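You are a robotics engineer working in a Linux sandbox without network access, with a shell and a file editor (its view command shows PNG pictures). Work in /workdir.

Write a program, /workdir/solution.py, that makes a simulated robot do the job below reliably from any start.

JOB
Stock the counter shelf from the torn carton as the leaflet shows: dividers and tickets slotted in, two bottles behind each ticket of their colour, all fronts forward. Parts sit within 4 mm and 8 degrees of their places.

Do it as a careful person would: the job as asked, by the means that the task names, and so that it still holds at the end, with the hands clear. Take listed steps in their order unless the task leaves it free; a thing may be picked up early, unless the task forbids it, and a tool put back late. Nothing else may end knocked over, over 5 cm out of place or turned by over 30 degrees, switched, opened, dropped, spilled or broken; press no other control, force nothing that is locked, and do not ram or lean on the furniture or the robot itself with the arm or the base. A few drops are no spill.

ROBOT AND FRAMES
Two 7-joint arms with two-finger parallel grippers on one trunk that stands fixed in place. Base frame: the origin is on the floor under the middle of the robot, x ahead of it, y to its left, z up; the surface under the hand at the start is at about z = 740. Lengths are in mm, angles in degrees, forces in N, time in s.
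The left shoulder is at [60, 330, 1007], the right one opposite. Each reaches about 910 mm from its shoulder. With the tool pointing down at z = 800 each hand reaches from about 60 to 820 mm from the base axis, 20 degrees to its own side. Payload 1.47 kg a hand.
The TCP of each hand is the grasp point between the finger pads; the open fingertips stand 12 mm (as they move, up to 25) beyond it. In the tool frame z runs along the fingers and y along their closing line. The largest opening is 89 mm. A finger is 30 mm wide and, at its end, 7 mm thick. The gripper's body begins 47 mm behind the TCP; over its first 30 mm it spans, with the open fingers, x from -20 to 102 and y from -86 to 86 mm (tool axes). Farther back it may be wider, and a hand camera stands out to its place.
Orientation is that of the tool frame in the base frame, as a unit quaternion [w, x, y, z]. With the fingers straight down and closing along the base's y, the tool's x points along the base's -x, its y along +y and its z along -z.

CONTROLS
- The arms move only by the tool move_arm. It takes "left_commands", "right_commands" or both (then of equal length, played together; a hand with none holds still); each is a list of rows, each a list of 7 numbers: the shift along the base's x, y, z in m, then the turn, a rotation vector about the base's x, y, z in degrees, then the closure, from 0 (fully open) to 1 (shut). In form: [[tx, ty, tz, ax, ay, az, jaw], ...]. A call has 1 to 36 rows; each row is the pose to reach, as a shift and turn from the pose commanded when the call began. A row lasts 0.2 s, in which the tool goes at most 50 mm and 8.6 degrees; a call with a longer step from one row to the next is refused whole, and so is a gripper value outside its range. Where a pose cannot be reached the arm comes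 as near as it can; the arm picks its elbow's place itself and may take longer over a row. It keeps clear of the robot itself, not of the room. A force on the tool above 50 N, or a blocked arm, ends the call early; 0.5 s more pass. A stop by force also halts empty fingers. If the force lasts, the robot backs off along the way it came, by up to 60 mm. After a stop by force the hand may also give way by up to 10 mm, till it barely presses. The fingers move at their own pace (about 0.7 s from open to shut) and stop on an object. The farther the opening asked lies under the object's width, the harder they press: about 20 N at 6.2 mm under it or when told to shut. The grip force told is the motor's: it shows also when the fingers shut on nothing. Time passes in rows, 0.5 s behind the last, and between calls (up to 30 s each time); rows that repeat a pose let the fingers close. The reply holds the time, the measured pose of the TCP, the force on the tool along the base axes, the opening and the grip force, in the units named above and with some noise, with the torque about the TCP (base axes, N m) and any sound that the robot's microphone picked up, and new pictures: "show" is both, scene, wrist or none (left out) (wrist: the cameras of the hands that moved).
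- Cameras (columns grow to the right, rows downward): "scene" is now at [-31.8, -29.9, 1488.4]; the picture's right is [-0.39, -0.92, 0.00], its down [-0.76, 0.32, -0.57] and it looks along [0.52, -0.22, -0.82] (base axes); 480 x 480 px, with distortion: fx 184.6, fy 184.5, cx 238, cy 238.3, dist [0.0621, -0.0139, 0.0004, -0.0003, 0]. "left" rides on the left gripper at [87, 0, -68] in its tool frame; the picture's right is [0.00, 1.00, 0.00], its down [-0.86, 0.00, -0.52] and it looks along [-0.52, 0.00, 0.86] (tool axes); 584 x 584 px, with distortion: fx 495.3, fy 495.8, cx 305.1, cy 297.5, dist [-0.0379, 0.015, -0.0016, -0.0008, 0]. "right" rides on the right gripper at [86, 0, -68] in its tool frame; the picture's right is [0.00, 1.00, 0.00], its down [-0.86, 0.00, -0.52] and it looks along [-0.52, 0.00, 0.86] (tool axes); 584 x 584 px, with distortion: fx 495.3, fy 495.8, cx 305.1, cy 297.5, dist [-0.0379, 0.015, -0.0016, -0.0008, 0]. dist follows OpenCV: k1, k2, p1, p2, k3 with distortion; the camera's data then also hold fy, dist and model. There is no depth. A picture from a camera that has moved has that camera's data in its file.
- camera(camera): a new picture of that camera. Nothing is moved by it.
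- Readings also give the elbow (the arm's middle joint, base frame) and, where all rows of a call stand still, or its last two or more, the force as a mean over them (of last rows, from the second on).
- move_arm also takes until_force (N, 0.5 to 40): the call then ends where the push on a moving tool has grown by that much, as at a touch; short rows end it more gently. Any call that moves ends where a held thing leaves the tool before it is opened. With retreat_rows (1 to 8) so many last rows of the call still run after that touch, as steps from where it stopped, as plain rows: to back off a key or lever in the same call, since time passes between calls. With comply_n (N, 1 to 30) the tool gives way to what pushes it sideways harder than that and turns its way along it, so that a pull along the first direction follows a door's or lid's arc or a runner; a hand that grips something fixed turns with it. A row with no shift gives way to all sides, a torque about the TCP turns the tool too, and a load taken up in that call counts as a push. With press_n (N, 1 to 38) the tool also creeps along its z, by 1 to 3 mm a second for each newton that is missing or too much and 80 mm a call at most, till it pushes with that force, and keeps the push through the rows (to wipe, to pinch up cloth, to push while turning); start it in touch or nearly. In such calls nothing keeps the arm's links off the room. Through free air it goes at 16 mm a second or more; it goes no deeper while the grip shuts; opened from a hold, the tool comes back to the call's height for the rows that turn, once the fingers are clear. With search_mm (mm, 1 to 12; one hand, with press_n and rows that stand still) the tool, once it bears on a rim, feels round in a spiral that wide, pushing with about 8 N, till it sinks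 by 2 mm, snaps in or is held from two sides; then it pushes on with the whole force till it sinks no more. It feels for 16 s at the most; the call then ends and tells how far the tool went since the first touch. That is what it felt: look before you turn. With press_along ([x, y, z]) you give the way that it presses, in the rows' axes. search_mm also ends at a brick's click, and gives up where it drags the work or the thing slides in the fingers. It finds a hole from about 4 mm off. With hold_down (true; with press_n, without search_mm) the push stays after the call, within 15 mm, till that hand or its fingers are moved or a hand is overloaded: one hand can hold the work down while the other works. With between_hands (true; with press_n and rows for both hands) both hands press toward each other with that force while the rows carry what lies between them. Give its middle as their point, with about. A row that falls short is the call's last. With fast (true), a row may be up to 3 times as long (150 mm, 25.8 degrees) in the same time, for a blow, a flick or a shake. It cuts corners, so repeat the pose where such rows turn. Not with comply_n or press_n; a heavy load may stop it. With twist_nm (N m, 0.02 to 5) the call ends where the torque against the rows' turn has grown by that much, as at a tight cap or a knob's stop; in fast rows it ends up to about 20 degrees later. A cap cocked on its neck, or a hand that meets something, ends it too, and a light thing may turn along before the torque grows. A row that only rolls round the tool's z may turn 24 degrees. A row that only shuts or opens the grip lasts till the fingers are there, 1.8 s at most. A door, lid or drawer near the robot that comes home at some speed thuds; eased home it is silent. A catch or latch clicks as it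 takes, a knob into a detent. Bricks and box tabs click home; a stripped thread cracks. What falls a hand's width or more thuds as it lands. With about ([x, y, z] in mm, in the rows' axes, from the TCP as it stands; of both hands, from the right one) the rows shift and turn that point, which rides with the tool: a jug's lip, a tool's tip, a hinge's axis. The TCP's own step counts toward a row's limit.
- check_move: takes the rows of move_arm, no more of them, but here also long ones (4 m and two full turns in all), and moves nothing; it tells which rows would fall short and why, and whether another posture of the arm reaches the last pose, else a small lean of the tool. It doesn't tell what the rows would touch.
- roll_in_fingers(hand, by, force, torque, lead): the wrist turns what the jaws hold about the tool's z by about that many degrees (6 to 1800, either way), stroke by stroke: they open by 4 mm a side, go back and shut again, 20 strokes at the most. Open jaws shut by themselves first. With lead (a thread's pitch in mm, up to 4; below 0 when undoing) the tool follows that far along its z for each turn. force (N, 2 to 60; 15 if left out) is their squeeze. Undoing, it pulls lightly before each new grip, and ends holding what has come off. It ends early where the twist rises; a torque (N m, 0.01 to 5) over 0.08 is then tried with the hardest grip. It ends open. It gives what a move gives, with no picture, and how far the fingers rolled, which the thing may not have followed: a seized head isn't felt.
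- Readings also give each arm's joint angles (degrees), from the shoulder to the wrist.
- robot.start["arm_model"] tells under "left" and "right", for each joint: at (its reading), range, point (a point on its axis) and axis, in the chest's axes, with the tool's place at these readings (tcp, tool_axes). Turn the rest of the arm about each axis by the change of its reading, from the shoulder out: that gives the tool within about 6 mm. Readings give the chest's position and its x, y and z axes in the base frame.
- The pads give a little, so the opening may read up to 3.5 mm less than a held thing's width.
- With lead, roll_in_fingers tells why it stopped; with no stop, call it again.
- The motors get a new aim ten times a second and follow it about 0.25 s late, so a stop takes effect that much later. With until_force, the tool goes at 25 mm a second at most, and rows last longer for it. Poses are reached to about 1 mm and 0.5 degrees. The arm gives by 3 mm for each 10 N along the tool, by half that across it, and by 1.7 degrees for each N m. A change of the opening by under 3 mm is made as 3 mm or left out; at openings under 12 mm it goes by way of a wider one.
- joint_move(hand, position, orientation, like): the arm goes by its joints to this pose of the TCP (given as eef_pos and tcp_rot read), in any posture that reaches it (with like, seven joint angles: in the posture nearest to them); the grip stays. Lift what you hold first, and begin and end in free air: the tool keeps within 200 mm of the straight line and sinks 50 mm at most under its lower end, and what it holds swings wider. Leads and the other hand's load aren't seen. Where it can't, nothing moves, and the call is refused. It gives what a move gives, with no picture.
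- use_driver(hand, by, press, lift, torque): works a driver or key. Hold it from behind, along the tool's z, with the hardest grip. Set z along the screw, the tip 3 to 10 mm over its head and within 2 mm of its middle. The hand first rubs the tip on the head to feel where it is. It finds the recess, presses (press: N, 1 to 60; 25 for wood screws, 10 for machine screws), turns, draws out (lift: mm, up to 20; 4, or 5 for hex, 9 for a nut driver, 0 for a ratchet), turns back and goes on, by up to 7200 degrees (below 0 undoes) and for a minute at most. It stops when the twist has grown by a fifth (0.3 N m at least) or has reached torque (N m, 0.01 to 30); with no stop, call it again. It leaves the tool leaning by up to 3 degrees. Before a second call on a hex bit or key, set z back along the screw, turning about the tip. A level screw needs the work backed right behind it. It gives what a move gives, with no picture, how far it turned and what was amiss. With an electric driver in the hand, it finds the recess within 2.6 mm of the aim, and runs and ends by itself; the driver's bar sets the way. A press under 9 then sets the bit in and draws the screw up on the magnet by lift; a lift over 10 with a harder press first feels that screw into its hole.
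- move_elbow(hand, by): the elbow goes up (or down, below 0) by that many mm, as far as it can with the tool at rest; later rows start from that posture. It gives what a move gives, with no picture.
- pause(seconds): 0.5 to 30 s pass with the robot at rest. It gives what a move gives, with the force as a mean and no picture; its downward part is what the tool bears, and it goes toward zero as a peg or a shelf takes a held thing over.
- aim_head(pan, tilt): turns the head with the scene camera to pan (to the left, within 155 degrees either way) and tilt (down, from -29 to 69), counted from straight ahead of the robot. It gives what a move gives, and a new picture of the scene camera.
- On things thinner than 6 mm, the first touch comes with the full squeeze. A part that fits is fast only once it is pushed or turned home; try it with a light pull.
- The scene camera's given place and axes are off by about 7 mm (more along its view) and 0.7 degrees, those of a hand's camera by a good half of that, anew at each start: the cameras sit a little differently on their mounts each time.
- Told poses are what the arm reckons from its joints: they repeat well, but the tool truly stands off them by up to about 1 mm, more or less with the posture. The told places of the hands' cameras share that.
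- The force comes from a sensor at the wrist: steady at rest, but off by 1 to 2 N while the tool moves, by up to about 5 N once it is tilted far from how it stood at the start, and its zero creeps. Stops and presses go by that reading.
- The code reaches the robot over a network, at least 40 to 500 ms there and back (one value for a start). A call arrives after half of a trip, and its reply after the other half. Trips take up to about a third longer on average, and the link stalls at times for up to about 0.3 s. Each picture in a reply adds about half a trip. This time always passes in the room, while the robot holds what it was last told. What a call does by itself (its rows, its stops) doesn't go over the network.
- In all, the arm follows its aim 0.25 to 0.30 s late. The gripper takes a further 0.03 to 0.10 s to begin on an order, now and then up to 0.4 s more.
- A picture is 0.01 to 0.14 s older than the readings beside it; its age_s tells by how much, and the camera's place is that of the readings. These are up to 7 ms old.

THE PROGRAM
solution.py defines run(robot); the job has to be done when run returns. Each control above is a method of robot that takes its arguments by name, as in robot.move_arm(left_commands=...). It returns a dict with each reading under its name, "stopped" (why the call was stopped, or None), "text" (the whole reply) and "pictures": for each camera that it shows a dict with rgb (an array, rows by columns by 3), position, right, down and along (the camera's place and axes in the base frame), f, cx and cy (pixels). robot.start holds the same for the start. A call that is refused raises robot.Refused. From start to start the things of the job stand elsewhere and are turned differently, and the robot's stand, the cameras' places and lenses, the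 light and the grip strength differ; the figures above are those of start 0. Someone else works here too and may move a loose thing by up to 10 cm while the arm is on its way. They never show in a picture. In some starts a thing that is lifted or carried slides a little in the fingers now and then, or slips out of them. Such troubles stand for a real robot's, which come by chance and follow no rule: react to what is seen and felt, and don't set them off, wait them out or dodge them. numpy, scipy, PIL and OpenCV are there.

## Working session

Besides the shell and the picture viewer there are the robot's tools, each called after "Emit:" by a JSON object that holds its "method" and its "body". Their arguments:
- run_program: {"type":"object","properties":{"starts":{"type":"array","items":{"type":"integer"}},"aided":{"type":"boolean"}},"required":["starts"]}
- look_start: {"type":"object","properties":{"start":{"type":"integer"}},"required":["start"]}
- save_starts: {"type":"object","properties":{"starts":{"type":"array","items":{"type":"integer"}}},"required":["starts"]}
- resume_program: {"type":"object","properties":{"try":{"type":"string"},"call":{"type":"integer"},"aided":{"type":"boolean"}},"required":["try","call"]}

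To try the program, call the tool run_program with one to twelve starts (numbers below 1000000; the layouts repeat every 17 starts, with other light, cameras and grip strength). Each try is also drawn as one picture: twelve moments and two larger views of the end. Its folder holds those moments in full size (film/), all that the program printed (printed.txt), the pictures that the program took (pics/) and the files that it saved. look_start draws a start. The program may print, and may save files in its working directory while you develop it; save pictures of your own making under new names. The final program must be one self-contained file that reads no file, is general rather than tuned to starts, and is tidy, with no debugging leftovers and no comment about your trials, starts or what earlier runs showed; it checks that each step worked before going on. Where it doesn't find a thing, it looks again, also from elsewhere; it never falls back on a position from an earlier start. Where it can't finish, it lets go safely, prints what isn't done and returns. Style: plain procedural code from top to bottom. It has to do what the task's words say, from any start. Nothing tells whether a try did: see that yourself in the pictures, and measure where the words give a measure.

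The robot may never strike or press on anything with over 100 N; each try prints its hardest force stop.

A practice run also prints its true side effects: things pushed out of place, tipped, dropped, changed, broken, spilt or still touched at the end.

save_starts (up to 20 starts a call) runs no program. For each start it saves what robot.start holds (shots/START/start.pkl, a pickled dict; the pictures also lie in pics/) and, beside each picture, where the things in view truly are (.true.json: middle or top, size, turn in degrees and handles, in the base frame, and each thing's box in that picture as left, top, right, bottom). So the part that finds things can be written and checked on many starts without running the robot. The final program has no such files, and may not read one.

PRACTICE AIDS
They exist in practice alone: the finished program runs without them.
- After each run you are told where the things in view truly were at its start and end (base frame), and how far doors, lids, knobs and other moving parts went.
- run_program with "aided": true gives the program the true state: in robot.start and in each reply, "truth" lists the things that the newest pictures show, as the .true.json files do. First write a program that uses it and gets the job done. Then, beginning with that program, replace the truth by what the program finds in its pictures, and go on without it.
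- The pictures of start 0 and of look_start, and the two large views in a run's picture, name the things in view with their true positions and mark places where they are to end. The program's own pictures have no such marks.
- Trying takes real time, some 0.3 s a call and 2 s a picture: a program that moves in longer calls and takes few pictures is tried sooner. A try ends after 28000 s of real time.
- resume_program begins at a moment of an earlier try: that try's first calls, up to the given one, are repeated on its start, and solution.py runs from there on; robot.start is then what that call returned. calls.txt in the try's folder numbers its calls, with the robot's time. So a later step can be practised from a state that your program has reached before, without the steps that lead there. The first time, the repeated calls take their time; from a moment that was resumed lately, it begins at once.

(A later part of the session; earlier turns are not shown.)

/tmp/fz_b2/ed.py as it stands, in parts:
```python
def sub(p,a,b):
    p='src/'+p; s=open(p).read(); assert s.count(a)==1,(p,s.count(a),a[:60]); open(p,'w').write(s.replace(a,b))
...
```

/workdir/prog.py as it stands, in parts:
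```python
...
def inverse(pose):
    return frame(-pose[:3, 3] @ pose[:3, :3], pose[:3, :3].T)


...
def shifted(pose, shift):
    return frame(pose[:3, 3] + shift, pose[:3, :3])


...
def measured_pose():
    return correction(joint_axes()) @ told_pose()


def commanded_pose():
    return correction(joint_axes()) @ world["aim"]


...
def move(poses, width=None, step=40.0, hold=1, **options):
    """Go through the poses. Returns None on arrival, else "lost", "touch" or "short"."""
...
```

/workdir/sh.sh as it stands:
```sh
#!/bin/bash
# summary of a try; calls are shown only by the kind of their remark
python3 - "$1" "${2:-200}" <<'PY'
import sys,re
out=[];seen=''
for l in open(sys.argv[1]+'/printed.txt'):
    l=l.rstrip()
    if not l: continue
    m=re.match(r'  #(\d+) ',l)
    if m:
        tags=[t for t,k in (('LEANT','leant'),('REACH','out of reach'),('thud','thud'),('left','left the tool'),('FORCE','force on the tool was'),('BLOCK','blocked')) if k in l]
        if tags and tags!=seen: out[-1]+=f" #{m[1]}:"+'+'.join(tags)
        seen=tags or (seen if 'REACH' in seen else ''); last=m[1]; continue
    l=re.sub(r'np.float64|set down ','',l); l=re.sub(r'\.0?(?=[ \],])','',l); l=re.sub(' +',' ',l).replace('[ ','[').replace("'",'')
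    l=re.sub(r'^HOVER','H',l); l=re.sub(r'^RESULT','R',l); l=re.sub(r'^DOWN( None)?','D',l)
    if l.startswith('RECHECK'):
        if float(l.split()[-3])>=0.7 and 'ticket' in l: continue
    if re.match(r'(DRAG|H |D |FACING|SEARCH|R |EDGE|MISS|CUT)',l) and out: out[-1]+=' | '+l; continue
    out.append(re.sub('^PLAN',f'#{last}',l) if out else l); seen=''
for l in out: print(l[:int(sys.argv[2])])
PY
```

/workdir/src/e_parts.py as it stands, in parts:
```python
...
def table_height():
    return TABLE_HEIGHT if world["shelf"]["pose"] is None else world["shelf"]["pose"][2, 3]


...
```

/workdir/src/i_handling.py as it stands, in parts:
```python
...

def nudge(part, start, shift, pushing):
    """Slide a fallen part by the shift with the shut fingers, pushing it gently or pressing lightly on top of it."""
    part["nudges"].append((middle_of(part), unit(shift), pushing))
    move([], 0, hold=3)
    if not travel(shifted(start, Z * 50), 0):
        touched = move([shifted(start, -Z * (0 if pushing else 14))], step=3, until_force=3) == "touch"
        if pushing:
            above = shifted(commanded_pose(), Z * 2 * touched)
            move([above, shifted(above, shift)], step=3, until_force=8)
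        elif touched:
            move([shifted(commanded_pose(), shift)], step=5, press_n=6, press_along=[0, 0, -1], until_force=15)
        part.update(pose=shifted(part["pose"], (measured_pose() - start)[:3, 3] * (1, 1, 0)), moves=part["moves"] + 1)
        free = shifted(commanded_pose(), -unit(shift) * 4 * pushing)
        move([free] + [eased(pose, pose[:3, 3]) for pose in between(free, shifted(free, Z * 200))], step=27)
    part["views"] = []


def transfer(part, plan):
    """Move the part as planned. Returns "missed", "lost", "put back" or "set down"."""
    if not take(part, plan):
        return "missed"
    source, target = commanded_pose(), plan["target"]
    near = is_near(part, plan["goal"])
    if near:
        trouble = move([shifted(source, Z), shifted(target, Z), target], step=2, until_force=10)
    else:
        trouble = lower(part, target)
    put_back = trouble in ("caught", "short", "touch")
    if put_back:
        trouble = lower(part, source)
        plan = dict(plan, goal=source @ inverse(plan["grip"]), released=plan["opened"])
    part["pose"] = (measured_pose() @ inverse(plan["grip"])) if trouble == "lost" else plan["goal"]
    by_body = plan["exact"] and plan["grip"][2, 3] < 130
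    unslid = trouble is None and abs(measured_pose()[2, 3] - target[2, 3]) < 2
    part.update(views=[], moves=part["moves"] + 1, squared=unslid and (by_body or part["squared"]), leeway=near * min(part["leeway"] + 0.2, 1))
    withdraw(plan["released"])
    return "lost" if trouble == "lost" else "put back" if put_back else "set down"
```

View /workdir/runs/032_start133/film.png

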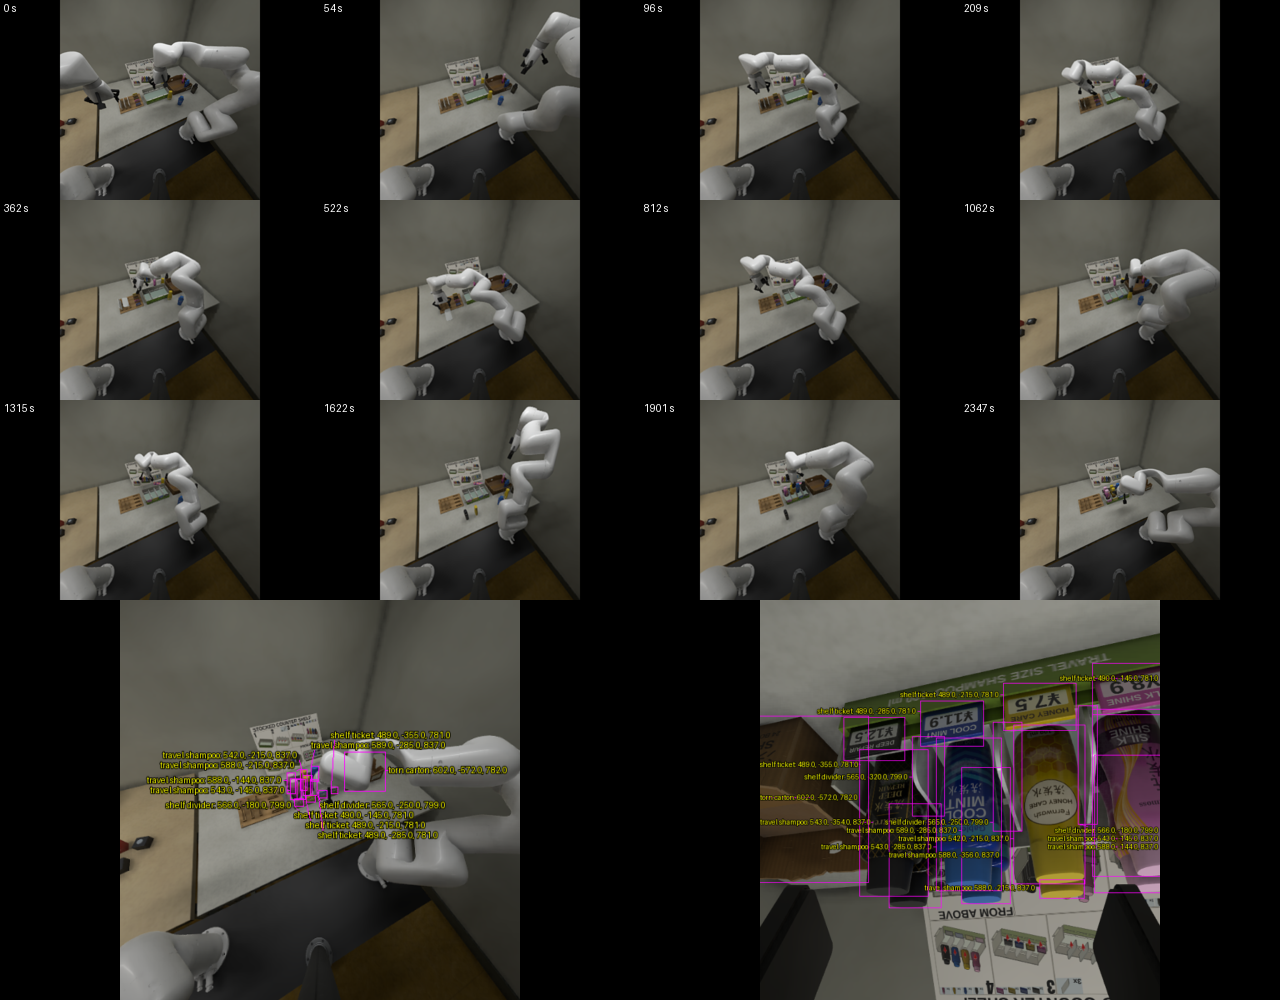

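```bash
cd /workdir && for s in 132 134 135 136 137; do echo == $s; ./sh.sh runs/032_start$s 170 | grep -E "lost|MISS|NOPLAN|DRAG|STOCK|RECHECK|FORCE|BLOCK|REACH|thud|put back|missed|CAL|SEARCH|CPU|Not done"; done
```

```text
== 132
CAL 14 0.9 [0 -0.1 -0.02 0.06 -0.13 0.08 -0 ] [564.6 -201 739.4] [584.8 99 739.4]
#87 divider None True 0.4 [-1 0 43] lean 5 5 24 24 [565 -201 769] | H 0.91 | D touch 6.7 | SEARCH None 6.3 | R True [0.5 0.4]
#209 bottle pink True 6.6 [3 0 99] lean 15 15 51 51 [587 -96 769] | H 0.62 #215:left | R lost
STOCK [(bottle, pink, ([320, -396, 806], 0))]
CPU 95
== 134
CAL 14 0.88 [0 -0.13 -0.1 0 -0.01 0.1 0 ] [564.2 -249.9 739.9] [584.4 50.1 739.8]
#87 divider None True 0 [0 -0 43] lean 0 0 24 24 [564 -250 770] | H 0.92 | D touch 6.2 | SEARCH None 5.2 | R True [1 0.4]
#130 ticket pink True 0 [0 0 46] lean 1 0 24 24 [488 -145 760] | H 0.81 #136:left | R lost
STOCK [(ticket, pink, ([582, 28, 758], 91))]
#200 ticket pink False 62.5 [0 -25 35] lean 40 50 72 72 [549 108 748] | H 0.92 | EDGE 0.2 #207:left | R lost
STOCK [(ticket, pink, ([366, 13, 742], 93))]
#252 ticket pink False 62.5 [0 -25 35] lean 40 50 72 72 [549 108 748] | H 0.91 | EDGE -0.0 | D touch 2.2 | SEARCH short -2.2 | R True [257.8 90.4]
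#350 bottle pink True 7.9 [2 0 99] lean 10 10 51 51 [587 -145 770] | H 0.75 #356:left | R lost
STOCK [(bottle, pink, ([296, -442, 807], 0))]
#403 bottle pink True 7 [2 0 99] lean 10 10 51 51 [587 -145 770] | H 0.75 #409:thud+left | R lost
STOCK [(bottle, pink, ([295, -442, 807], 0))]
RECHECK bottle black 0.85 1.1 6.1
CPU 186
== 135
CAL 14 0.9 [0 -0.07 -0.01 -0.03 0.03 0.05 -0 ] [564.3 -300.1 739.3] [5.837e+02 1.000e-01 7.392e+02]
RECHECK bottle blue 0.88 0.4 7.5
CPU 96
== 136
CAL 14 0.85 [0 -0.12 -0.09 0.07 -0.03 0.06 0 ] [614 -300.6 739.5] [6.346e+02 -6.000e-01 7.395e+02]
#129 ticket pink True 0 [0 -0 46] lean 0 0 24 24 [538 -195 760] | H 0.78 #135:left | R lost
STOCK [(ticket, pink, ([607, -72, 769], 9))]
#375 bottle blue True 1.3 [1 0 107] lean 5 5 51 51 [636 -336 769] | H 0.58 #381:left | R lost
RECHECK bottle yellow 0.82 1 6.0
STOCK [(bottle, blue, ([727, -539, 813], 0))]
#461 bottle black True 0.3 [-1 0 99] lean 5 5 51 51 [636 -406 769] | H 0.44 | R missed True [185.8 17.7]
CPU 141
== 137
CAL 14 0.91 [0 -0.11 0.02 0.02 0.01 0.07 0 ] [564.1 -248.8 739.5] [584 51.2 739.7]
#87 divider None True 0.4 [-1 0 43] lean 5 5 24 24 [564 -249 770] | H 0.93 #93:left | R lost
RECHECK bottle yellow 0.87 3.5 3.7
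STOCK [(divider, None, ([585, 110, 777], 0))]
#138 divider None True 0.3 [-1 0 43] lean 5 5 24 24 [564 -249 770] | H 0.92 | D touch 5.7 | SEARCH None 5.0 | R True [1.1 0.2]
#202 ticket yellow True 0 [0 -0 46] lean 0 0 24 24 [488 -214 760] | H 0.87 #208:left | R lost
STOCK [(ticket, yellow, ([657, -21, 761], 10))]
#361 bottle yellow True 0 [0 0 100] lean 0 0 51 51 [587 -214 770] | H 0.64 #368:thud+left | R lost
STOCK [(bottle, yellow, ([367, -480, 807], 0))]
CPU 138
```

```bash
cd /workdir && ls runs/032_start132 | head; ls runs/032_start132/film | head -30; ls runs/032_start132/pics | head -5; cat t62.py; ./sh.sh runs/032_start132 200 | sed -n 9,40p
```

```text
calls.txt
film
film.png
log.pkl
pics
printed.txt
solution.py
00_0s.png
01_41s.png
02_83s.png
03_164s.png
04_243s.png
05_347s.png
06_482s.png
07_670s.png
08_932s.png
09_1097s.png
10_1287s.png
11_1494s.png
000_left.json
000_left.png
000_right.json
000_right.png
000_scene.json
from off import *
import sys
run,s=map(int,sys.argv[1].split(':')); L=load(run,s); a,b=int(sys.argv[2]),int(sys.argv[3]); P=np.array(eval(sys.argv[4])); last=None
for i in range(a,min(b,len(L))):
    n,k,r=L[i]
    if 'state' not in r: continue
    T=[t for t in r['state'][0] if t[0]=='bottle' and t[1]==sys.argv[5] and t[2] is not None]
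    d=[(t[2][:3,3].round(1).tolist(),round(bearing(t[2][:3,0]),1)) for t in T]
    if n=='move_arm':
        w,x,y,z=r['right_tcp_rot']; R=Rotation.from_quat([x,y,z,w]).as_matrix()
        print(i,r['right_eef_pos'],'yaw',round(bearing(R[:,1]),1),'tilt',round(tilt_of(-R[:,2])),'w',r['right_gripper_width'],r['right_wrist_force'],r['right_ft_torque'],d if d!=last else '')
        last=d
#209 bottle pink True 6.6 [3 0 99] lean 15 15 51 51 [587 -96 769] | H 0.62 #215:left | R lost
STOCK [(bottle, pink, ([320, -396, 806], 0))]
#262 bottle pink True 5.6 [3 0 99] lean 15 15 51 51 [587 -96 769] | H 0.66 | D touch 1.0 | R True [0.5 0 ]
#282 bottle yellow True 0 [0 0 100] lean 0 0 51 51 [587 -166 769] | H 0.57 | D touch 0.5 | R True [2.4 0 ]
#296 bottle yellow True 0 [0 0 100] lean 0 0 51 51 [587 -166 769] | H 0.76 | R True [0.7 0 ]
#315 bottle blue True 1 [0 0 108] lean 0 0 51 51 [587 -236 769] | H 0.59 | D touch 0.7 | R True [1.5 0 ]
#335 bottle black True 0 [0 0 100] lean 0 0 51 51 [587 -306 769] | H 0.6 | D touch -0.2 | R True [0.9 0 ]
#358 bottle pink True 17.1 [0 0 108] lean 0 0 51 40 [531 -96 769] | H 0.77 | D touch 1.1 | R True [11.5 0 ]
#371 bottle pink True 29 [0 0 135] lean 0 0 47 34 [542 -96 769] | H 0.74 | R True [0.7 0 ]
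#390 bottle yellow True 18.8 [0 0 108] lean 0 0 51 38 [531 -166 769] | H 0.64 | D touch -0.2 | R True [11.8 0 ]
#406 bottle yellow True 29 [0 0 150] lean 0 0 45 39 [542 -166 769] | H 0.84 | R True [0.4 0 ]
#425 bottle blue True 23.5 [-1 0 115] lean 5 5 50 37 [531 -236 769] | H 0.5 | D touch -0.1 | R True [10.9 0 ]
#439 bottle blue True 33 [0 0 150] lean 0 0 45 34 [542 -236 769] | H 0.72 | R True [0.4 0 ]
#458 bottle black True 18.8 [0 0 108] lean 0 0 51 38 [531 -306 769] | H 0.64 | D touch 0.8 | R True [12.8 0 ]
#472 bottle black True 29 [0 0 150] lean 0 0 45 39 [542 -306 769] | H 0.63 | R True [1 0]
CPU 95
```

```bash
cd /workdir && cat ed.py && cat > mk.py <<'EOF'
import sys,glob,re
src=''.join(open(f).read() for f in sorted(glob.glob('src/[a-y]_*.py')))
open('prog.py','w').write(src)
extra=''.join(open(f).read() for f in sys.argv[1:] if f!='final')
clean=''.join(l for l in src.splitlines(True) if not re.match(r'\s*print\("[A-Z]{3,}',l)).rstrip()+'\n'
open('final.py','w').write(clean)
open('solution.py','w').write(clean if 'final' in sys.argv else src+extra+open('dev_head.py').read())
EOF
python3 mk.py && grep -n "print(" final.py; python3 -m pyflakes final.py 2>&1 | head; python3 -c "import ast;ast.parse(open('final.py').read())"; awk '{ if (length($0)>150) c++ } END {print c, NR}' final.py; grep -n -B3 -A3 "^# ---" final.py | head -90
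```

```text
def sub(p,a,b):
    p='src/'+p; s=open(p).read(); assert s.count(a)==1,(p,s.count(a),a[:60]); open(p,'w').write(s.replace(a,b))
def redef(p,name,new):
    import re
    p='src/'+p; s=open(p).read()
    m=re.search(r'^def '+name+r'\(.*?(?=^\S|\Z)',s.replace('def '+name+'(','def '+name+'(',1),re.S|re.M) 
    i=s.index('def '+name+'('); m=re.compile(r'\n\n+(?=\S)').search(s,i); j=m.start() if m else len(s.rstrip())
    open(p,'w').write(s[:i]+new.strip('\n')+s[j:])
1786:        print("Not done:", place["colour"] or "a", place["kind"], "is not in its place.")
1799:        print("Nothing is done: the shelf, the rack, the carton or the leaflet was not found.")
python3.13: No module named pyflakes
7 1805
24-world = {"random": np.random.default_rng(0)}
25-
26-
27:# ------------------------------------------------------------------ geometry
28-
29-def unit(vector):
30-    return vector / (np.linalg.norm(vector, axis=-1, keepdims=True) + 1e-12)
--
90-    return np.stack(np.meshgrid(*axes, indexing="ij"), -1)
91-
92-
93:# ------------------------------------------------------------------ the arm
94-
95-def azimuth(position):
96-    return bearing(position - SHOULDER)
--
224-    return eased(frame(target - rotation @ (LENS + distance * SIGHT), rotation), target)
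225-
226-
227:# ------------------------------------------------------------------ shapes
228-# Boxes are kept as rows: three axes, the middle, the half sizes. The fixtures' x runs away
229-# from the robot. A part stands on its origin, with x along its width and its front toward -y.
230-
--
393-PALM_BOXES = blocks((-20, 20, -53, 53, -77, -47), (-38, 38, -53, 53, -150, -77), (20, 102, -25, 25, -125, -52), (-46, 46, -46, 46, -290, -150))
394-
395-
396:# ------------------------------------------------------------------ pictures
397-
398-CUES = {  # hue, saturation and brightness, the last as a share of the picture's grey
399-    "black": ((0, 360), (0.0, 0.30), (0.0, 0.42)),
--
489-    return seen
490-
491-
492:# ------------------------------------------------------------------ fitting shapes to edges
493-
494-def outline_of(thing, view):
495-    """The points where the view should show an edge of the thing, and that edge's direction.
--
610-    return np.sum(abs(offsets) < 1.5) / (len(offsets) + 10)
611-
612-
613:# ------------------------------------------------------------------ finding the fixtures
614-
615-AREA = ((220.0, 1000.0), (-930.0, 430.0))
616-
--
677-    return [world["rack"]["pose"] @ standing(x, y, RACK_FLOOR, yaw) for x, y in sockets]
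678-
679-
680:# ------------------------------------------------------------------ finding the parts
681-
682-VOXEL = 6.0
683-ROUGH = ((6, 8), (5, 0), (3, 0))
--
1035-    guesses += [upside_down(dict(part, pose=guess)) for guess in guesses if part["kind"] == "divider"]
1036-    if best_fit(part, guesses + seated, views, FREE) < 0.6:
1037-        part["pose"] = None
1038:# ------------------------------------------------------------------ keeping clear of things
1039-
1040-MAP_CORNER = np.array([0, -1100])
1041-MAP_SIZE = np.array([1200, 1700])
--
1146-        world["aim"] = told_pose()
1147-
1148-
1149:# ------------------------------------------------------------------ looking
1150-
1151-# Places of the hand for an overview (x, y, yaw). Those on the right are counted from the shelf's y.
1152-LEFT_OUTLOOKS = ((450, -200, -20), (380, 120, -30), (450, 150, -60), (410, -80, -90), (380, -110, -60), (580, -110, -60), (450, -140, -100))
--
1285-    return True
1286-
1287-
1288:# ------------------------------------------------------------------ choosing a grip
1289-
1290-HOVER = 80.0
1291-TICKET_DROP = 7.0  # the fingers do not fit beside a ticket's slot, so it is let go this far above its seat
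--
1541-    return distance < 4 and angle < 14
1542-
1543-
1544:# ------------------------------------------------------------------ handling
1545-
1546-def withdraw(width):
1547-    """Open the fingers, draw them back and rise over everything."""
--
1635-    return "lost" if trouble == "lost" else "put back" if put_back else "set down"
1636-
```

```bash
cd /workdir && python3 - <<'EOF'
from ed import *
s=open('src/e_parts.py').read().rstrip()+'\n\n\n'; open('src/e_parts.py','w').write(s)
sub('i_handling.py','''        plan = dict(plan, goal=source @ inverse(plan["grip"]), released=plan["opened"])
''','''        plan = dict(plan, goal=source @ inverse(plan["grip"]), released=plan["opened"])
    if trouble in ("short", "touch"):
        let_down()
        trouble = "lost"
''')
sub('i_handling.py','''def nudge(part, start''','''def let_down():
    """Bring what is held straight down until it rests on something."""
    move([shifted(commanded_pose(), Z * (table_height() - measured_pose()[2, 3]))], step=3, until_force=4)


def nudge(part, start''')
EOF
python3 mk.py; grep -n "Refused" final.py; grep -c REFUSED runs/0[23]*/printed.txt | grep -v ":0"; grep -l CRASH runs/0[23]*/printed.txt
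```

```text
1146:        except world["robot"].Refused:
```

Emit:
{"method": "run_program", "body": {"starts": [138,139,140,141,142,143]}}

```text
start 138: the program ran to its end; ended at 1554 s after 505 calls; force stops 0; side effects: none; picture: runs/033_start138/film.png
truly, at the start (base frame, mm): shelf divider middle [635.0, 100.0, 777.0], turned -90.0 degrees; shelf divider middle [635.0, 58.0, 777.0], turned -90.0 degrees; shelf divider middle [635.0, 16.0, 777.0], turned -90.0 degrees; shelf ticket middle [610.0, -72.0, 769.0], turned -90.0 degrees; travel shampoo middle [791.0, -373.0, 807.0], turned 86.0 degrees; travel shampoo middle [581.0, -646.0, 812.0], turned 8.0 degrees; shelf ticket middle [710.0, -72.0, 769.0], turned -90.0 degrees; travel shampoo middle [715.0, -584.0, 812.0], turned 56.0 degrees; travel shampoo middle [459.0, -543.0, 807.0], turned -95.0 degrees; shelf ticket middle [560.0, -72.0, 769.0], turned -90.0 degrees; travel shampoo middle [441.0, -684.0, 807.0], turned -109.0 degrees; travel shampoo middle [575.0, -801.0, 807.0], turned -151.0 degrees; shelf ticket middle [660.0, -72.0, 769.0], turned -90.0 degrees; travel shampoo middle [581.0, -539.0, 812.0], turned 36.0 degrees
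truly, at the end (base frame, mm): shelf divider middle [616.0, -370.0, 799.0], turned -90.0 degrees; shelf divider middle [615.0, -300.0, 799.0], turned -90.0 degrees; shelf divider middle [615.0, -230.0, 799.0], turned -90.0 degrees; shelf ticket middle [539.0, -194.0, 781.0], turned -90.0 degrees; travel shampoo middle [638.0, -196.0, 837.0], turned -89.0 degrees; travel shampoo middle [592.0, -194.0, 837.0], turned -89.0 degrees; shelf ticket middle [540.0, -264.0, 781.0], turned -90.0 degrees; travel shampoo middle [638.0, -265.0, 837.0], turned -91.0 degrees; travel shampoo middle [593.0, -265.0, 837.0], turned -91.0 degrees; shelf ticket middle [539.0, -335.0, 781.0], turned -90.0 degrees; travel shampoo middle [639.0, -334.0, 837.0], turned -90.0 degrees; travel shampoo middle [593.0, -335.0, 837.0], turned -90.0 degrees; shelf ticket middle [540.0, -405.0, 781.0], turned -90.0 degrees; travel shampoo middle [639.0, -406.0, 837.0], turned -91.0 degrees; travel shampoo middle [593.0, -406.0, 837.0], turned -90.0 degrees

start 139: the program ran to its end; ended at 3274 s after 1189 calls; force stops 0; side effects: none; picture: runs/033_start139/film.png
truly, at the start (base frame, mm): shelf divider middle [585.0, 150.0, 777.0], turned -90.0 degrees; shelf divider middle [585.0, 108.0, 777.0], turned -90.0 degrees; shelf divider middle [585.0, 66.0, 777.0], turned -90.0 degrees; shelf ticket middle [560.0, -22.0, 769.0], turned -90.0 degrees; travel shampoo middle [558.0, -586.0, 812.0], turned -175.0 degrees; travel shampoo middle [574.0, -661.0, 812.0], turned -46.0 degrees; shelf ticket middle [660.0, -22.0, 769.0], turned -90.0 degrees; travel shampoo middle [821.0, -508.0, 807.0], turned -74.0 degrees; travel shampoo middle [734.0, -220.0, 807.0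], turned -45.0 degrees; shelf ticket middle [510.0, -22.0, 769.0], turned -90.0 degrees; travel shampoo middle [382.0, -657.0, 807.0], turned 174.0 degrees; travel shampoo middle [704.0, -398.0, 807.0], turned -82.0 degrees; shelf ticket middle [610.0, -22.0, 769.0], turned -90.0 degrees; travel shampoo middle [676.0, -647.0, 812.0], turned 79.0 degrees; travel shampoo middle [415.0, -547.0, 807.0], turned 176.0 degrees
truly, at the end (base frame, mm): shelf divider middle [566.0, -320.0, 799.0], turned -90.0 degrees; shelf divider middle [565.0, -250.0, 799.0], turned -90.0 degrees; shelf divider middle [566.0, -180.0, 799.0], turned -90.0 degrees; shelf ticket middle [489.0, -144.0, 781.0], turned -90.0 degrees; travel shampoo middle [587.0, -143.0, 837.0], turned -85.0 degrees; travel shampoo middle [543.0, -145.0, 837.0], turned -83.0 degrees; shelf ticket middle [489.0, -215.0, 781.0], turned -90.0 degrees; travel shampoo middle [938.0, -567.0, 755.0], turned -164.0 degrees; travel shampoo middle [588.0, -215.0, 837.0], turned -90.0 degrees; shelf ticket middle [489.0, -285.0, 781.0], turned -90.0 degrees; travel shampoo middle [543.0, -285.0, 837.0], turned -90.0 degrees; travel shampoo middle [587.0, -285.0, 837.0], turned -90.0 degrees; shelf ticket middle [489.0, -355.0, 781.0], turned -90.0 degrees; travel shampoo middle [542.0, -355.0, 837.0], turned -89.0 degrees; travel shampoo middle [588.0, -354.0, 837.0], turned -91.0 degrees; shelf leaflet middle [886.0, -234.0, 873.0], turned -90.0 degrees

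start 140: the program ran to its end; ended at 2203 s after 795 calls; force stops 0; side effects: none; picture: runs/033_start140/film.png
truly, at the start (base frame, mm): shelf divider middle [585.0, 200.0, 777.0], turned -90.0 degrees; shelf divider middle [585.0, 158.0, 777.0], turned -90.0 degrees; shelf divider middle [585.0, 116.0, 777.0], turned -90.0 degrees; shelf ticket middle [560.0, 28.0, 769.0], turned -90.0 degrees; travel shampoo middle [411.0, -323.0, 807.0], turned 106.0 degrees; travel shampoo middle [579.0, -476.0, 812.0], turned 91.0 degrees; shelf ticket middle [660.0, 28.0, 769.0], turned -90.0 degrees; travel shampoo middle [523.0, -550.0, 812.0], turned 71.0 degrees; travel shampoo middle [699.0, -212.0, 807.0], turned 85.0 degrees; shelf ticket middle [510.0, 28.0, 769.0], turned -90.0 degrees; travel shampoo middle [884.0, -464.0, 807.0], turned 66.0 degrees; travel shampoo middle [537.0, -740.0, 807.0], turned 11.0 degrees; shelf ticket middle [610.0, 28.0, 769.0], turned -90.0 degrees; travel shampoo middle [320.0, -242.0, 807.0], turned 174.0 degrees; travel shampoo middle [398.0, -167.0, 807.0], turned 70.0 degrees
truly, at the end (base frame, mm): shelf divider middle [566.0, -270.0, 799.0], turned -90.0 degrees; shelf divider middle [564.0, -199.0, 799.0], turned -90.0 degrees; shelf divider middle [566.0, -130.0, 799.0], turned -90.0 degrees; shelf ticket middle [487.0, -95.0, 782.0], turned -90.0 degrees; travel shampoo middle [589.0, -94.0, 837.0], turned -90.0 degrees; travel shampoo middle [542.0, -95.0, 837.0], turned -95.0 degrees; shelf ticket middle [489.0, -165.0, 781.0], turned -90.0 degrees; travel shampoo middle [543.0, -165.0, 837.0], turned -92.0 degrees; travel shampoo middle [589.0, -165.0, 837.0], turned -90.0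 degrees; shelf ticket middle [489.0, -235.0, 781.0], turned -90.0 degrees; travel shampoo middle [589.0, -235.0, 837.0], turned -90.0 degrees; travel shampoo middle [543.0, -236.0, 837.0], turned -90.0 degrees; shelf ticket middle [490.0, -305.0, 781.0], turned -90.0 degrees; travel shampoo middle [543.0, -306.0, 837.0], turned -91.0 degrees; travel shampoo middle [589.0, -304.0, 837.0], turned -90.0 degrees; torn carton middle [601.0, -524.0, 782.0], turned -90.0 degrees

start 141: the program ran to its end; ended at 1940 s after 645 calls; force stops 0; side effects: none; picture: runs/033_start141/film.png
truly, at the start (base frame, mm): shelf divider middle [585.0, 150.0, 777.0], turned -90.0 degrees; shelf divider middle [585.0, 108.0, 777.0], turned -90.0 degrees; shelf divider middle [585.0, 66.0, 777.0], turned -90.0 degrees; shelf ticket middle [560.0, -22.0, 769.0], turned -90.0 degrees; travel shampoo middle [714.0, -248.0, 807.0], turned 11.0 degrees; travel shampoo middle [323.0, -622.0, 807.0], turned 172.0 degrees; shelf ticket middle [660.0, -22.0, 769.0], turned -90.0 degrees; travel shampoo middle [543.0, -509.0, 812.0], turned 162.0 degrees; travel shampoo middle [383.0, -330.0, 807.0], turned 179.0 degrees; shelf ticket middle [510.0, -22.0, 769.0], turned -90.0 degrees; travel shampoo middle [594.0, -790.0, 807.0], turned -132.0 degrees; travel shampoo middle [689.0, -606.0, 812.0], turned -35.0 degrees; shelf ticket middle [610.0, -22.0, 769.0], turned -90.0 degrees; travel shampoo middle [411.0, -519.0, 807.0], turned -47.0 degrees; travel shampoo middle [405.0, -446.0, 807.0], turned -174.0 degrees
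truly, at the end (base frame, mm): shelf divider middle [564.0, -320.0, 799.0], turned -90.0 degrees; shelf divider middle [566.0, -250.0, 799.0], turned -90.0 degrees; shelf divider middle [566.0, -180.0, 799.0], turned -90.0 degrees; shelf ticket middle [489.0, -144.0, 781.0], turned -90.0 degrees; travel shampoo middle [588.0, -146.0, 837.0], turned -90.0 degrees; travel shampoo middle [543.0, -145.0, 837.0], turned -90.0 degrees; shelf ticket middle [489.0, -215.0, 781.0], turned -90.0 degrees; travel shampoo middle [542.0, -215.0, 837.0], turned -90.0 degrees; travel shampoo middle [587.0, -216.0, 837.0], turned -90.0 degrees; shelf ticket middle [489.0, -285.0, 781.0], turned -90.0 degrees; travel shampoo middle [544.0, -285.0, 837.0], turned -90.0 degrees; travel shampoo middle [588.0, -285.0, 837.0], turned -90.0 degrees; shelf ticket middle [489.0, -355.0, 781.0], turned -90.0 degrees; travel shampoo middle [543.0, -355.0, 837.0], turned -91.0 degrees; travel shampoo middle [588.0, -355.0, 837.0], turned -91.0 degrees; torn carton middle [601.0, -574.0, 782.0], turned -90.0 degrees

start 142: the program ran to its end; ended at 1283 s after 435 calls; force stops 0; side effects: none; picture: runs/033_start142/film.png
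truly, at the start (base frame, mm): shelf divider middle [585.0, 150.0, 777.0], turned -90.0 degrees; shelf divider middle [585.0, 108.0, 777.0], turned -90.0 degrees; shelf divider middle [585.0, 66.0, 777.0], turned -90.0 degrees; shelf ticket middle [560.0, -22.0, 769.0], turned -90.0 degrees; travel shampoo middle [412.0, -519.0, 807.0], turned 144.0 degrees; travel shampoo middle [643.0, -684.0, 812.0], turned 20.0 degrees; shelf ticket middle [660.0, -22.0, 769.0], turned -90.0 degrees; travel shampoo middle [536.0, -632.0, 812.0], turned 175.0 degrees; travel shampoo middle [684.0, -205.0, 807.0], turned 1.0 degrees; shelf ticket middle [510.0, -22.0, 769.0], turned -90.0 degrees; travel shampoo middle [487.0, -417.0, 807.0], turned 133.0 degrees; travel shampoo middle [696.0, -493.0, 812.0], turned -38.0 degrees; shelf ticket middle [610.0, -22.0, 769.0], turned -90.0 degrees; travel shampoo middle [415.0, -395.0, 807.0], turned -86.0 degrees; travel shampoo middle [700.0, -365.0, 807.0], turned -77.0 degrees
truly, at the end (base frame, mm): shelf divider middle [566.0, -320.0, 799.0], turned -90.0 degrees; shelf divider middle [566.0, -250.0, 799.0], turned -90.0 degrees; shelf divider middle [566.0, -180.0, 799.0], turned -90.0 degrees; shelf ticket middle [489.0, -144.0, 781.0], turned -90.0 degrees; travel shampoo middle [586.0, -146.0, 837.0], turned -91.0 degrees; travel shampoo middle [542.0, -145.0, 837.0], turned -89.0 degrees; shelf ticket middle [489.0, -215.0, 781.0], turned -90.0 degrees; travel shampoo middle [543.0, -215.0, 837.0], turned -91.0 degrees; travel shampoo middle [588.0, -216.0, 837.0], turned -90.0 degrees; shelf ticket middle [489.0, -285.0, 781.0], turned -90.0 degrees; travel shampoo middle [587.0, -286.0, 837.0], turned -90.0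 degrees; travel shampoo middle [543.0, -284.0, 837.0], turned -90.0 degrees; shelf ticket middle [489.0, -355.0, 781.0], turned -90.0 degrees; travel shampoo middle [543.0, -355.0, 837.0], turned -90.0 degrees; travel shampoo middle [587.0, -355.0, 837.0], turned -90.0 degrees; torn carton middle [609.0, -581.0, 782.0], turned -90.0 degrees

start 143: the program ran to its end; ended at 1605 s after 510 calls; force stops 0; side effects: none; picture: runs/033_start143/film.png
truly, at the start (base frame, mm): shelf divider middle [635.0, 250.0, 777.0], turned -90.0 degrees; shelf divider middle [635.0, 208.0, 777.0], turned -90.0 degrees; shelf divider middle [635.0, 166.0, 777.0], turned -90.0 degrees; shelf ticket middle [610.0, 78.0, 769.0], turned -90.0 degrees; travel shampoo middle [847.0, -424.0, 807.0], turned -81.0 degrees; travel shampoo middle [620.0, -545.0, 812.0], turned -117.0 degrees; shelf ticket middle [710.0, 78.0, 769.0], turned -90.0 degrees; travel shampoo middle [730.0, -420.0, 812.0], turned 50.0 degrees; travel shampoo middle [802.0, -24.0, 807.0], turned -90.0 degrees; shelf ticket middle [560.0, 78.0, 769.0], turned -90.0 degrees; travel shampoo middle [426.0, -205.0, 807.0], turned 99.0 degrees; travel shampoo middle [508.0, -219.0, 807.0], turned -116.0 degrees; shelf ticket middle [660.0, 78.0, 769.0], turned -90.0 degrees; travel shampoo middle [714.0, -551.0, 812.0], turned 175.0 degrees; travel shampoo middle [728.0, -137.0, 807.0], turned 155.0 degrees
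truly, at the end (base frame, mm): shelf divider middle [615.0, -220.0, 799.0], turned -90.0 degrees; shelf divider middle [614.0, -150.0, 799.0], turned -90.0 degrees; shelf divider middle [615.0, -80.0, 799.0], turned -90.0 degrees; shelf ticket middle [538.0, -45.0, 782.0], turned -90.0 degrees; travel shampoo middle [638.0, -46.0, 837.0], turned -89.0 degrees; travel shampoo middle [592.0, -45.0, 837.0], turned -91.0 degrees; shelf ticket middle [539.0, -115.0, 781.0], turned -90.0 degrees; travel shampoo middle [636.0, -114.0, 837.0], turned -86.0 degrees; travel shampoo middle [593.0, -115.0, 837.0], turned -89.0 degrees; shelf ticket middle [539.0, -185.0, 781.0], turned -90.0 degrees; travel shampoo middle [636.0, -185.0, 837.0], turned -90.0 degrees; travel shampoo middle [593.0, -185.0, 837.0], turned -90.0 degrees; shelf ticket middle [539.0, -255.0, 781.0], turned -90.0 degrees; travel shampoo middle [592.0, -255.0, 837.0], turned -90.0 degrees; travel shampoo middle [637.0, -254.0, 837.0], turned -89.0 degrees; torn carton middle [650.0, -494.0, 782.0], turned -90.0 degrees
```

```bash
cd /workdir; ./sh.sh runs/033_start139 190 | sed -n 8,100p
```

```text
#189 ticket black True 0 [0 0 46] lean 1 0 24 24 [488 -355 760] | H 0.69 #195:thud+left | R lost
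STOCK [(ticket, black, ([540, -53, 758], 63))]
NOPLAN ticket black [541 -53 758] 244
NOPLAN ticket black [541 -53 758] 250 | DRAG [539 -53 785] 0 [-0 -25 0] False | R [542 -69 756]
#259 ticket black False 101.6 [9 24 21] lean 34 35 62 62 [509 -1 774] | H 0.86 | EDGE 1.3 | D touch 1.2 | R True [334 178.8]
#274 ticket black False 34.4 [-22 0 41] lean 40 50 24 24 [549 66 748] | H 0.63 | D 0.5 | R True [426 89.8]
#288 ticket black True 0 [0 0 46] lean 1 0 24 24 [488 -355 760] | H 0.76 | D 0.3 | R True [2.5 7.4]
#304 ticket black True 14.4 [0 0 53] lean 7 0 24 24 [488 -355 760] | H 0.67 | R True [0.6 0.3]
#324 bottle pink True 4 [0 0 108] lean 0 0 45 51 [586 -145 770] | H 0.74 | D touch 1.3 | R True [1.6 0 ]
#344 bottle yellow True 0.5 [0 0 100] lean 0 0 51 51 [586 -215 770] | H 0.62 | D touch -0.4 | R True [0.4 0 ]
#365 bottle blue True 0 [0 0 100] lean 0 0 51 51 [586 -285 770] | H 0.65 | D touch -0.0 | R True [0.8 0 ]
#386 bottle black True 0 [0 0 100] lean 0 0 51 51 [586 -355 770] | H 0.58 | D touch 0.6 | R True [1.2 0 ]
#406 bottle pink True 20.4 [0 0 108] lean 0 0 51 38 [530 -145 770] | H 0.7 | D touch 0.5 | R True [11.4 0 ]
#420 bottle pink True 29 [0 0 150] lean 0 0 45 39 [541 -145 770] | H 0.53 | R True [0.6 0 ]
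#439 bottle yellow False 36.9 [0 -4 97] lean 20 20 66 66 [400 -560 740] | H 0.66 #445:left | R lost
STOCK [(bottle, yellow, ([903, -567, 753], 92))]
NOPLAN bottle yellow [902 -567 755] 492
#496 bottle blue True 18.8 [0 0 108] lean 0 0 51 38 [530 -285 770] | H 0.74 | D touch 0.0 | R True [11.3 0 ]
#510 bottle blue True 29 [0 0 150] lean 0 0 45 39 [541 -285 770] | H 0.77 | R True [0.2 0 ]
#529 bottle black True 23.1 [1 0 115] lean 5 5 50 37 [530 -355 770] | H 0.59 | D touch 0.2 | R True [11.6 0 ]
#544 bottle black True 29 [0 0 150] lean 0 0 45 39 [541 -355 770] | H 0.55 | R True [0.8 0 ]
NOPLAN bottle yellow [902 -567 755] 566 | DRAG [856 -526 793] 30 [-74 13 0] False | R None
STOCK [(bottle, yellow, ([898, -571, 753], 90))]
NOPLAN bottle yellow [902 -571 755] 622 | DRAG [883 -563 789] 45 [-74 -43 0] False | R None
STOCK [(bottle, yellow, None)]
STOCK [(bottle, yellow, None)]
STOCK [(bottle, yellow, ([904, -570, 757], 89))]
NOPLAN bottle yellow [909 -568 754] 760 | DRAG [877 -541 788] 45 [-9 -23 0] False | R None
STOCK [(bottle, yellow, None)]
STOCK [(bottle, yellow, ([917, -573, 753], 92))]
NOPLAN bottle yellow [916 -573 755] 864 | DRAG [885 -545 789] 45 [-103 -18 0] False | R None
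STOCK [(bottle, yellow, ([916, -571, 754], 92))]
NOPLAN bottle yellow [915 -571 755] 923 | DRAG [815 -515 770] 30 [30 -18 0] True | R None
STOCK [(bottle, yellow, None)]
STOCK [(bottle, yellow, ([918, -570, 756], 88))]
NOPLAN bottle yellow [916 -571 755] 1023 | DRAG [886 -543 789] 45 [-30 17 0] False | R None
STOCK [(bottle, yellow, ([924, -560, 754], 92))]
NOPLAN bottle yellow [923 -560 755] 1082 | DRAG [885 -510 789] 45 [-80 -139 0] False | R None
STOCK [(bottle, yellow, ([915, -525, 764], 97))]
STOCK [(bottle, yellow, ([903, -529, 772], 104))]
Not done: yellow bottle is not in its place.
CPU 420
```

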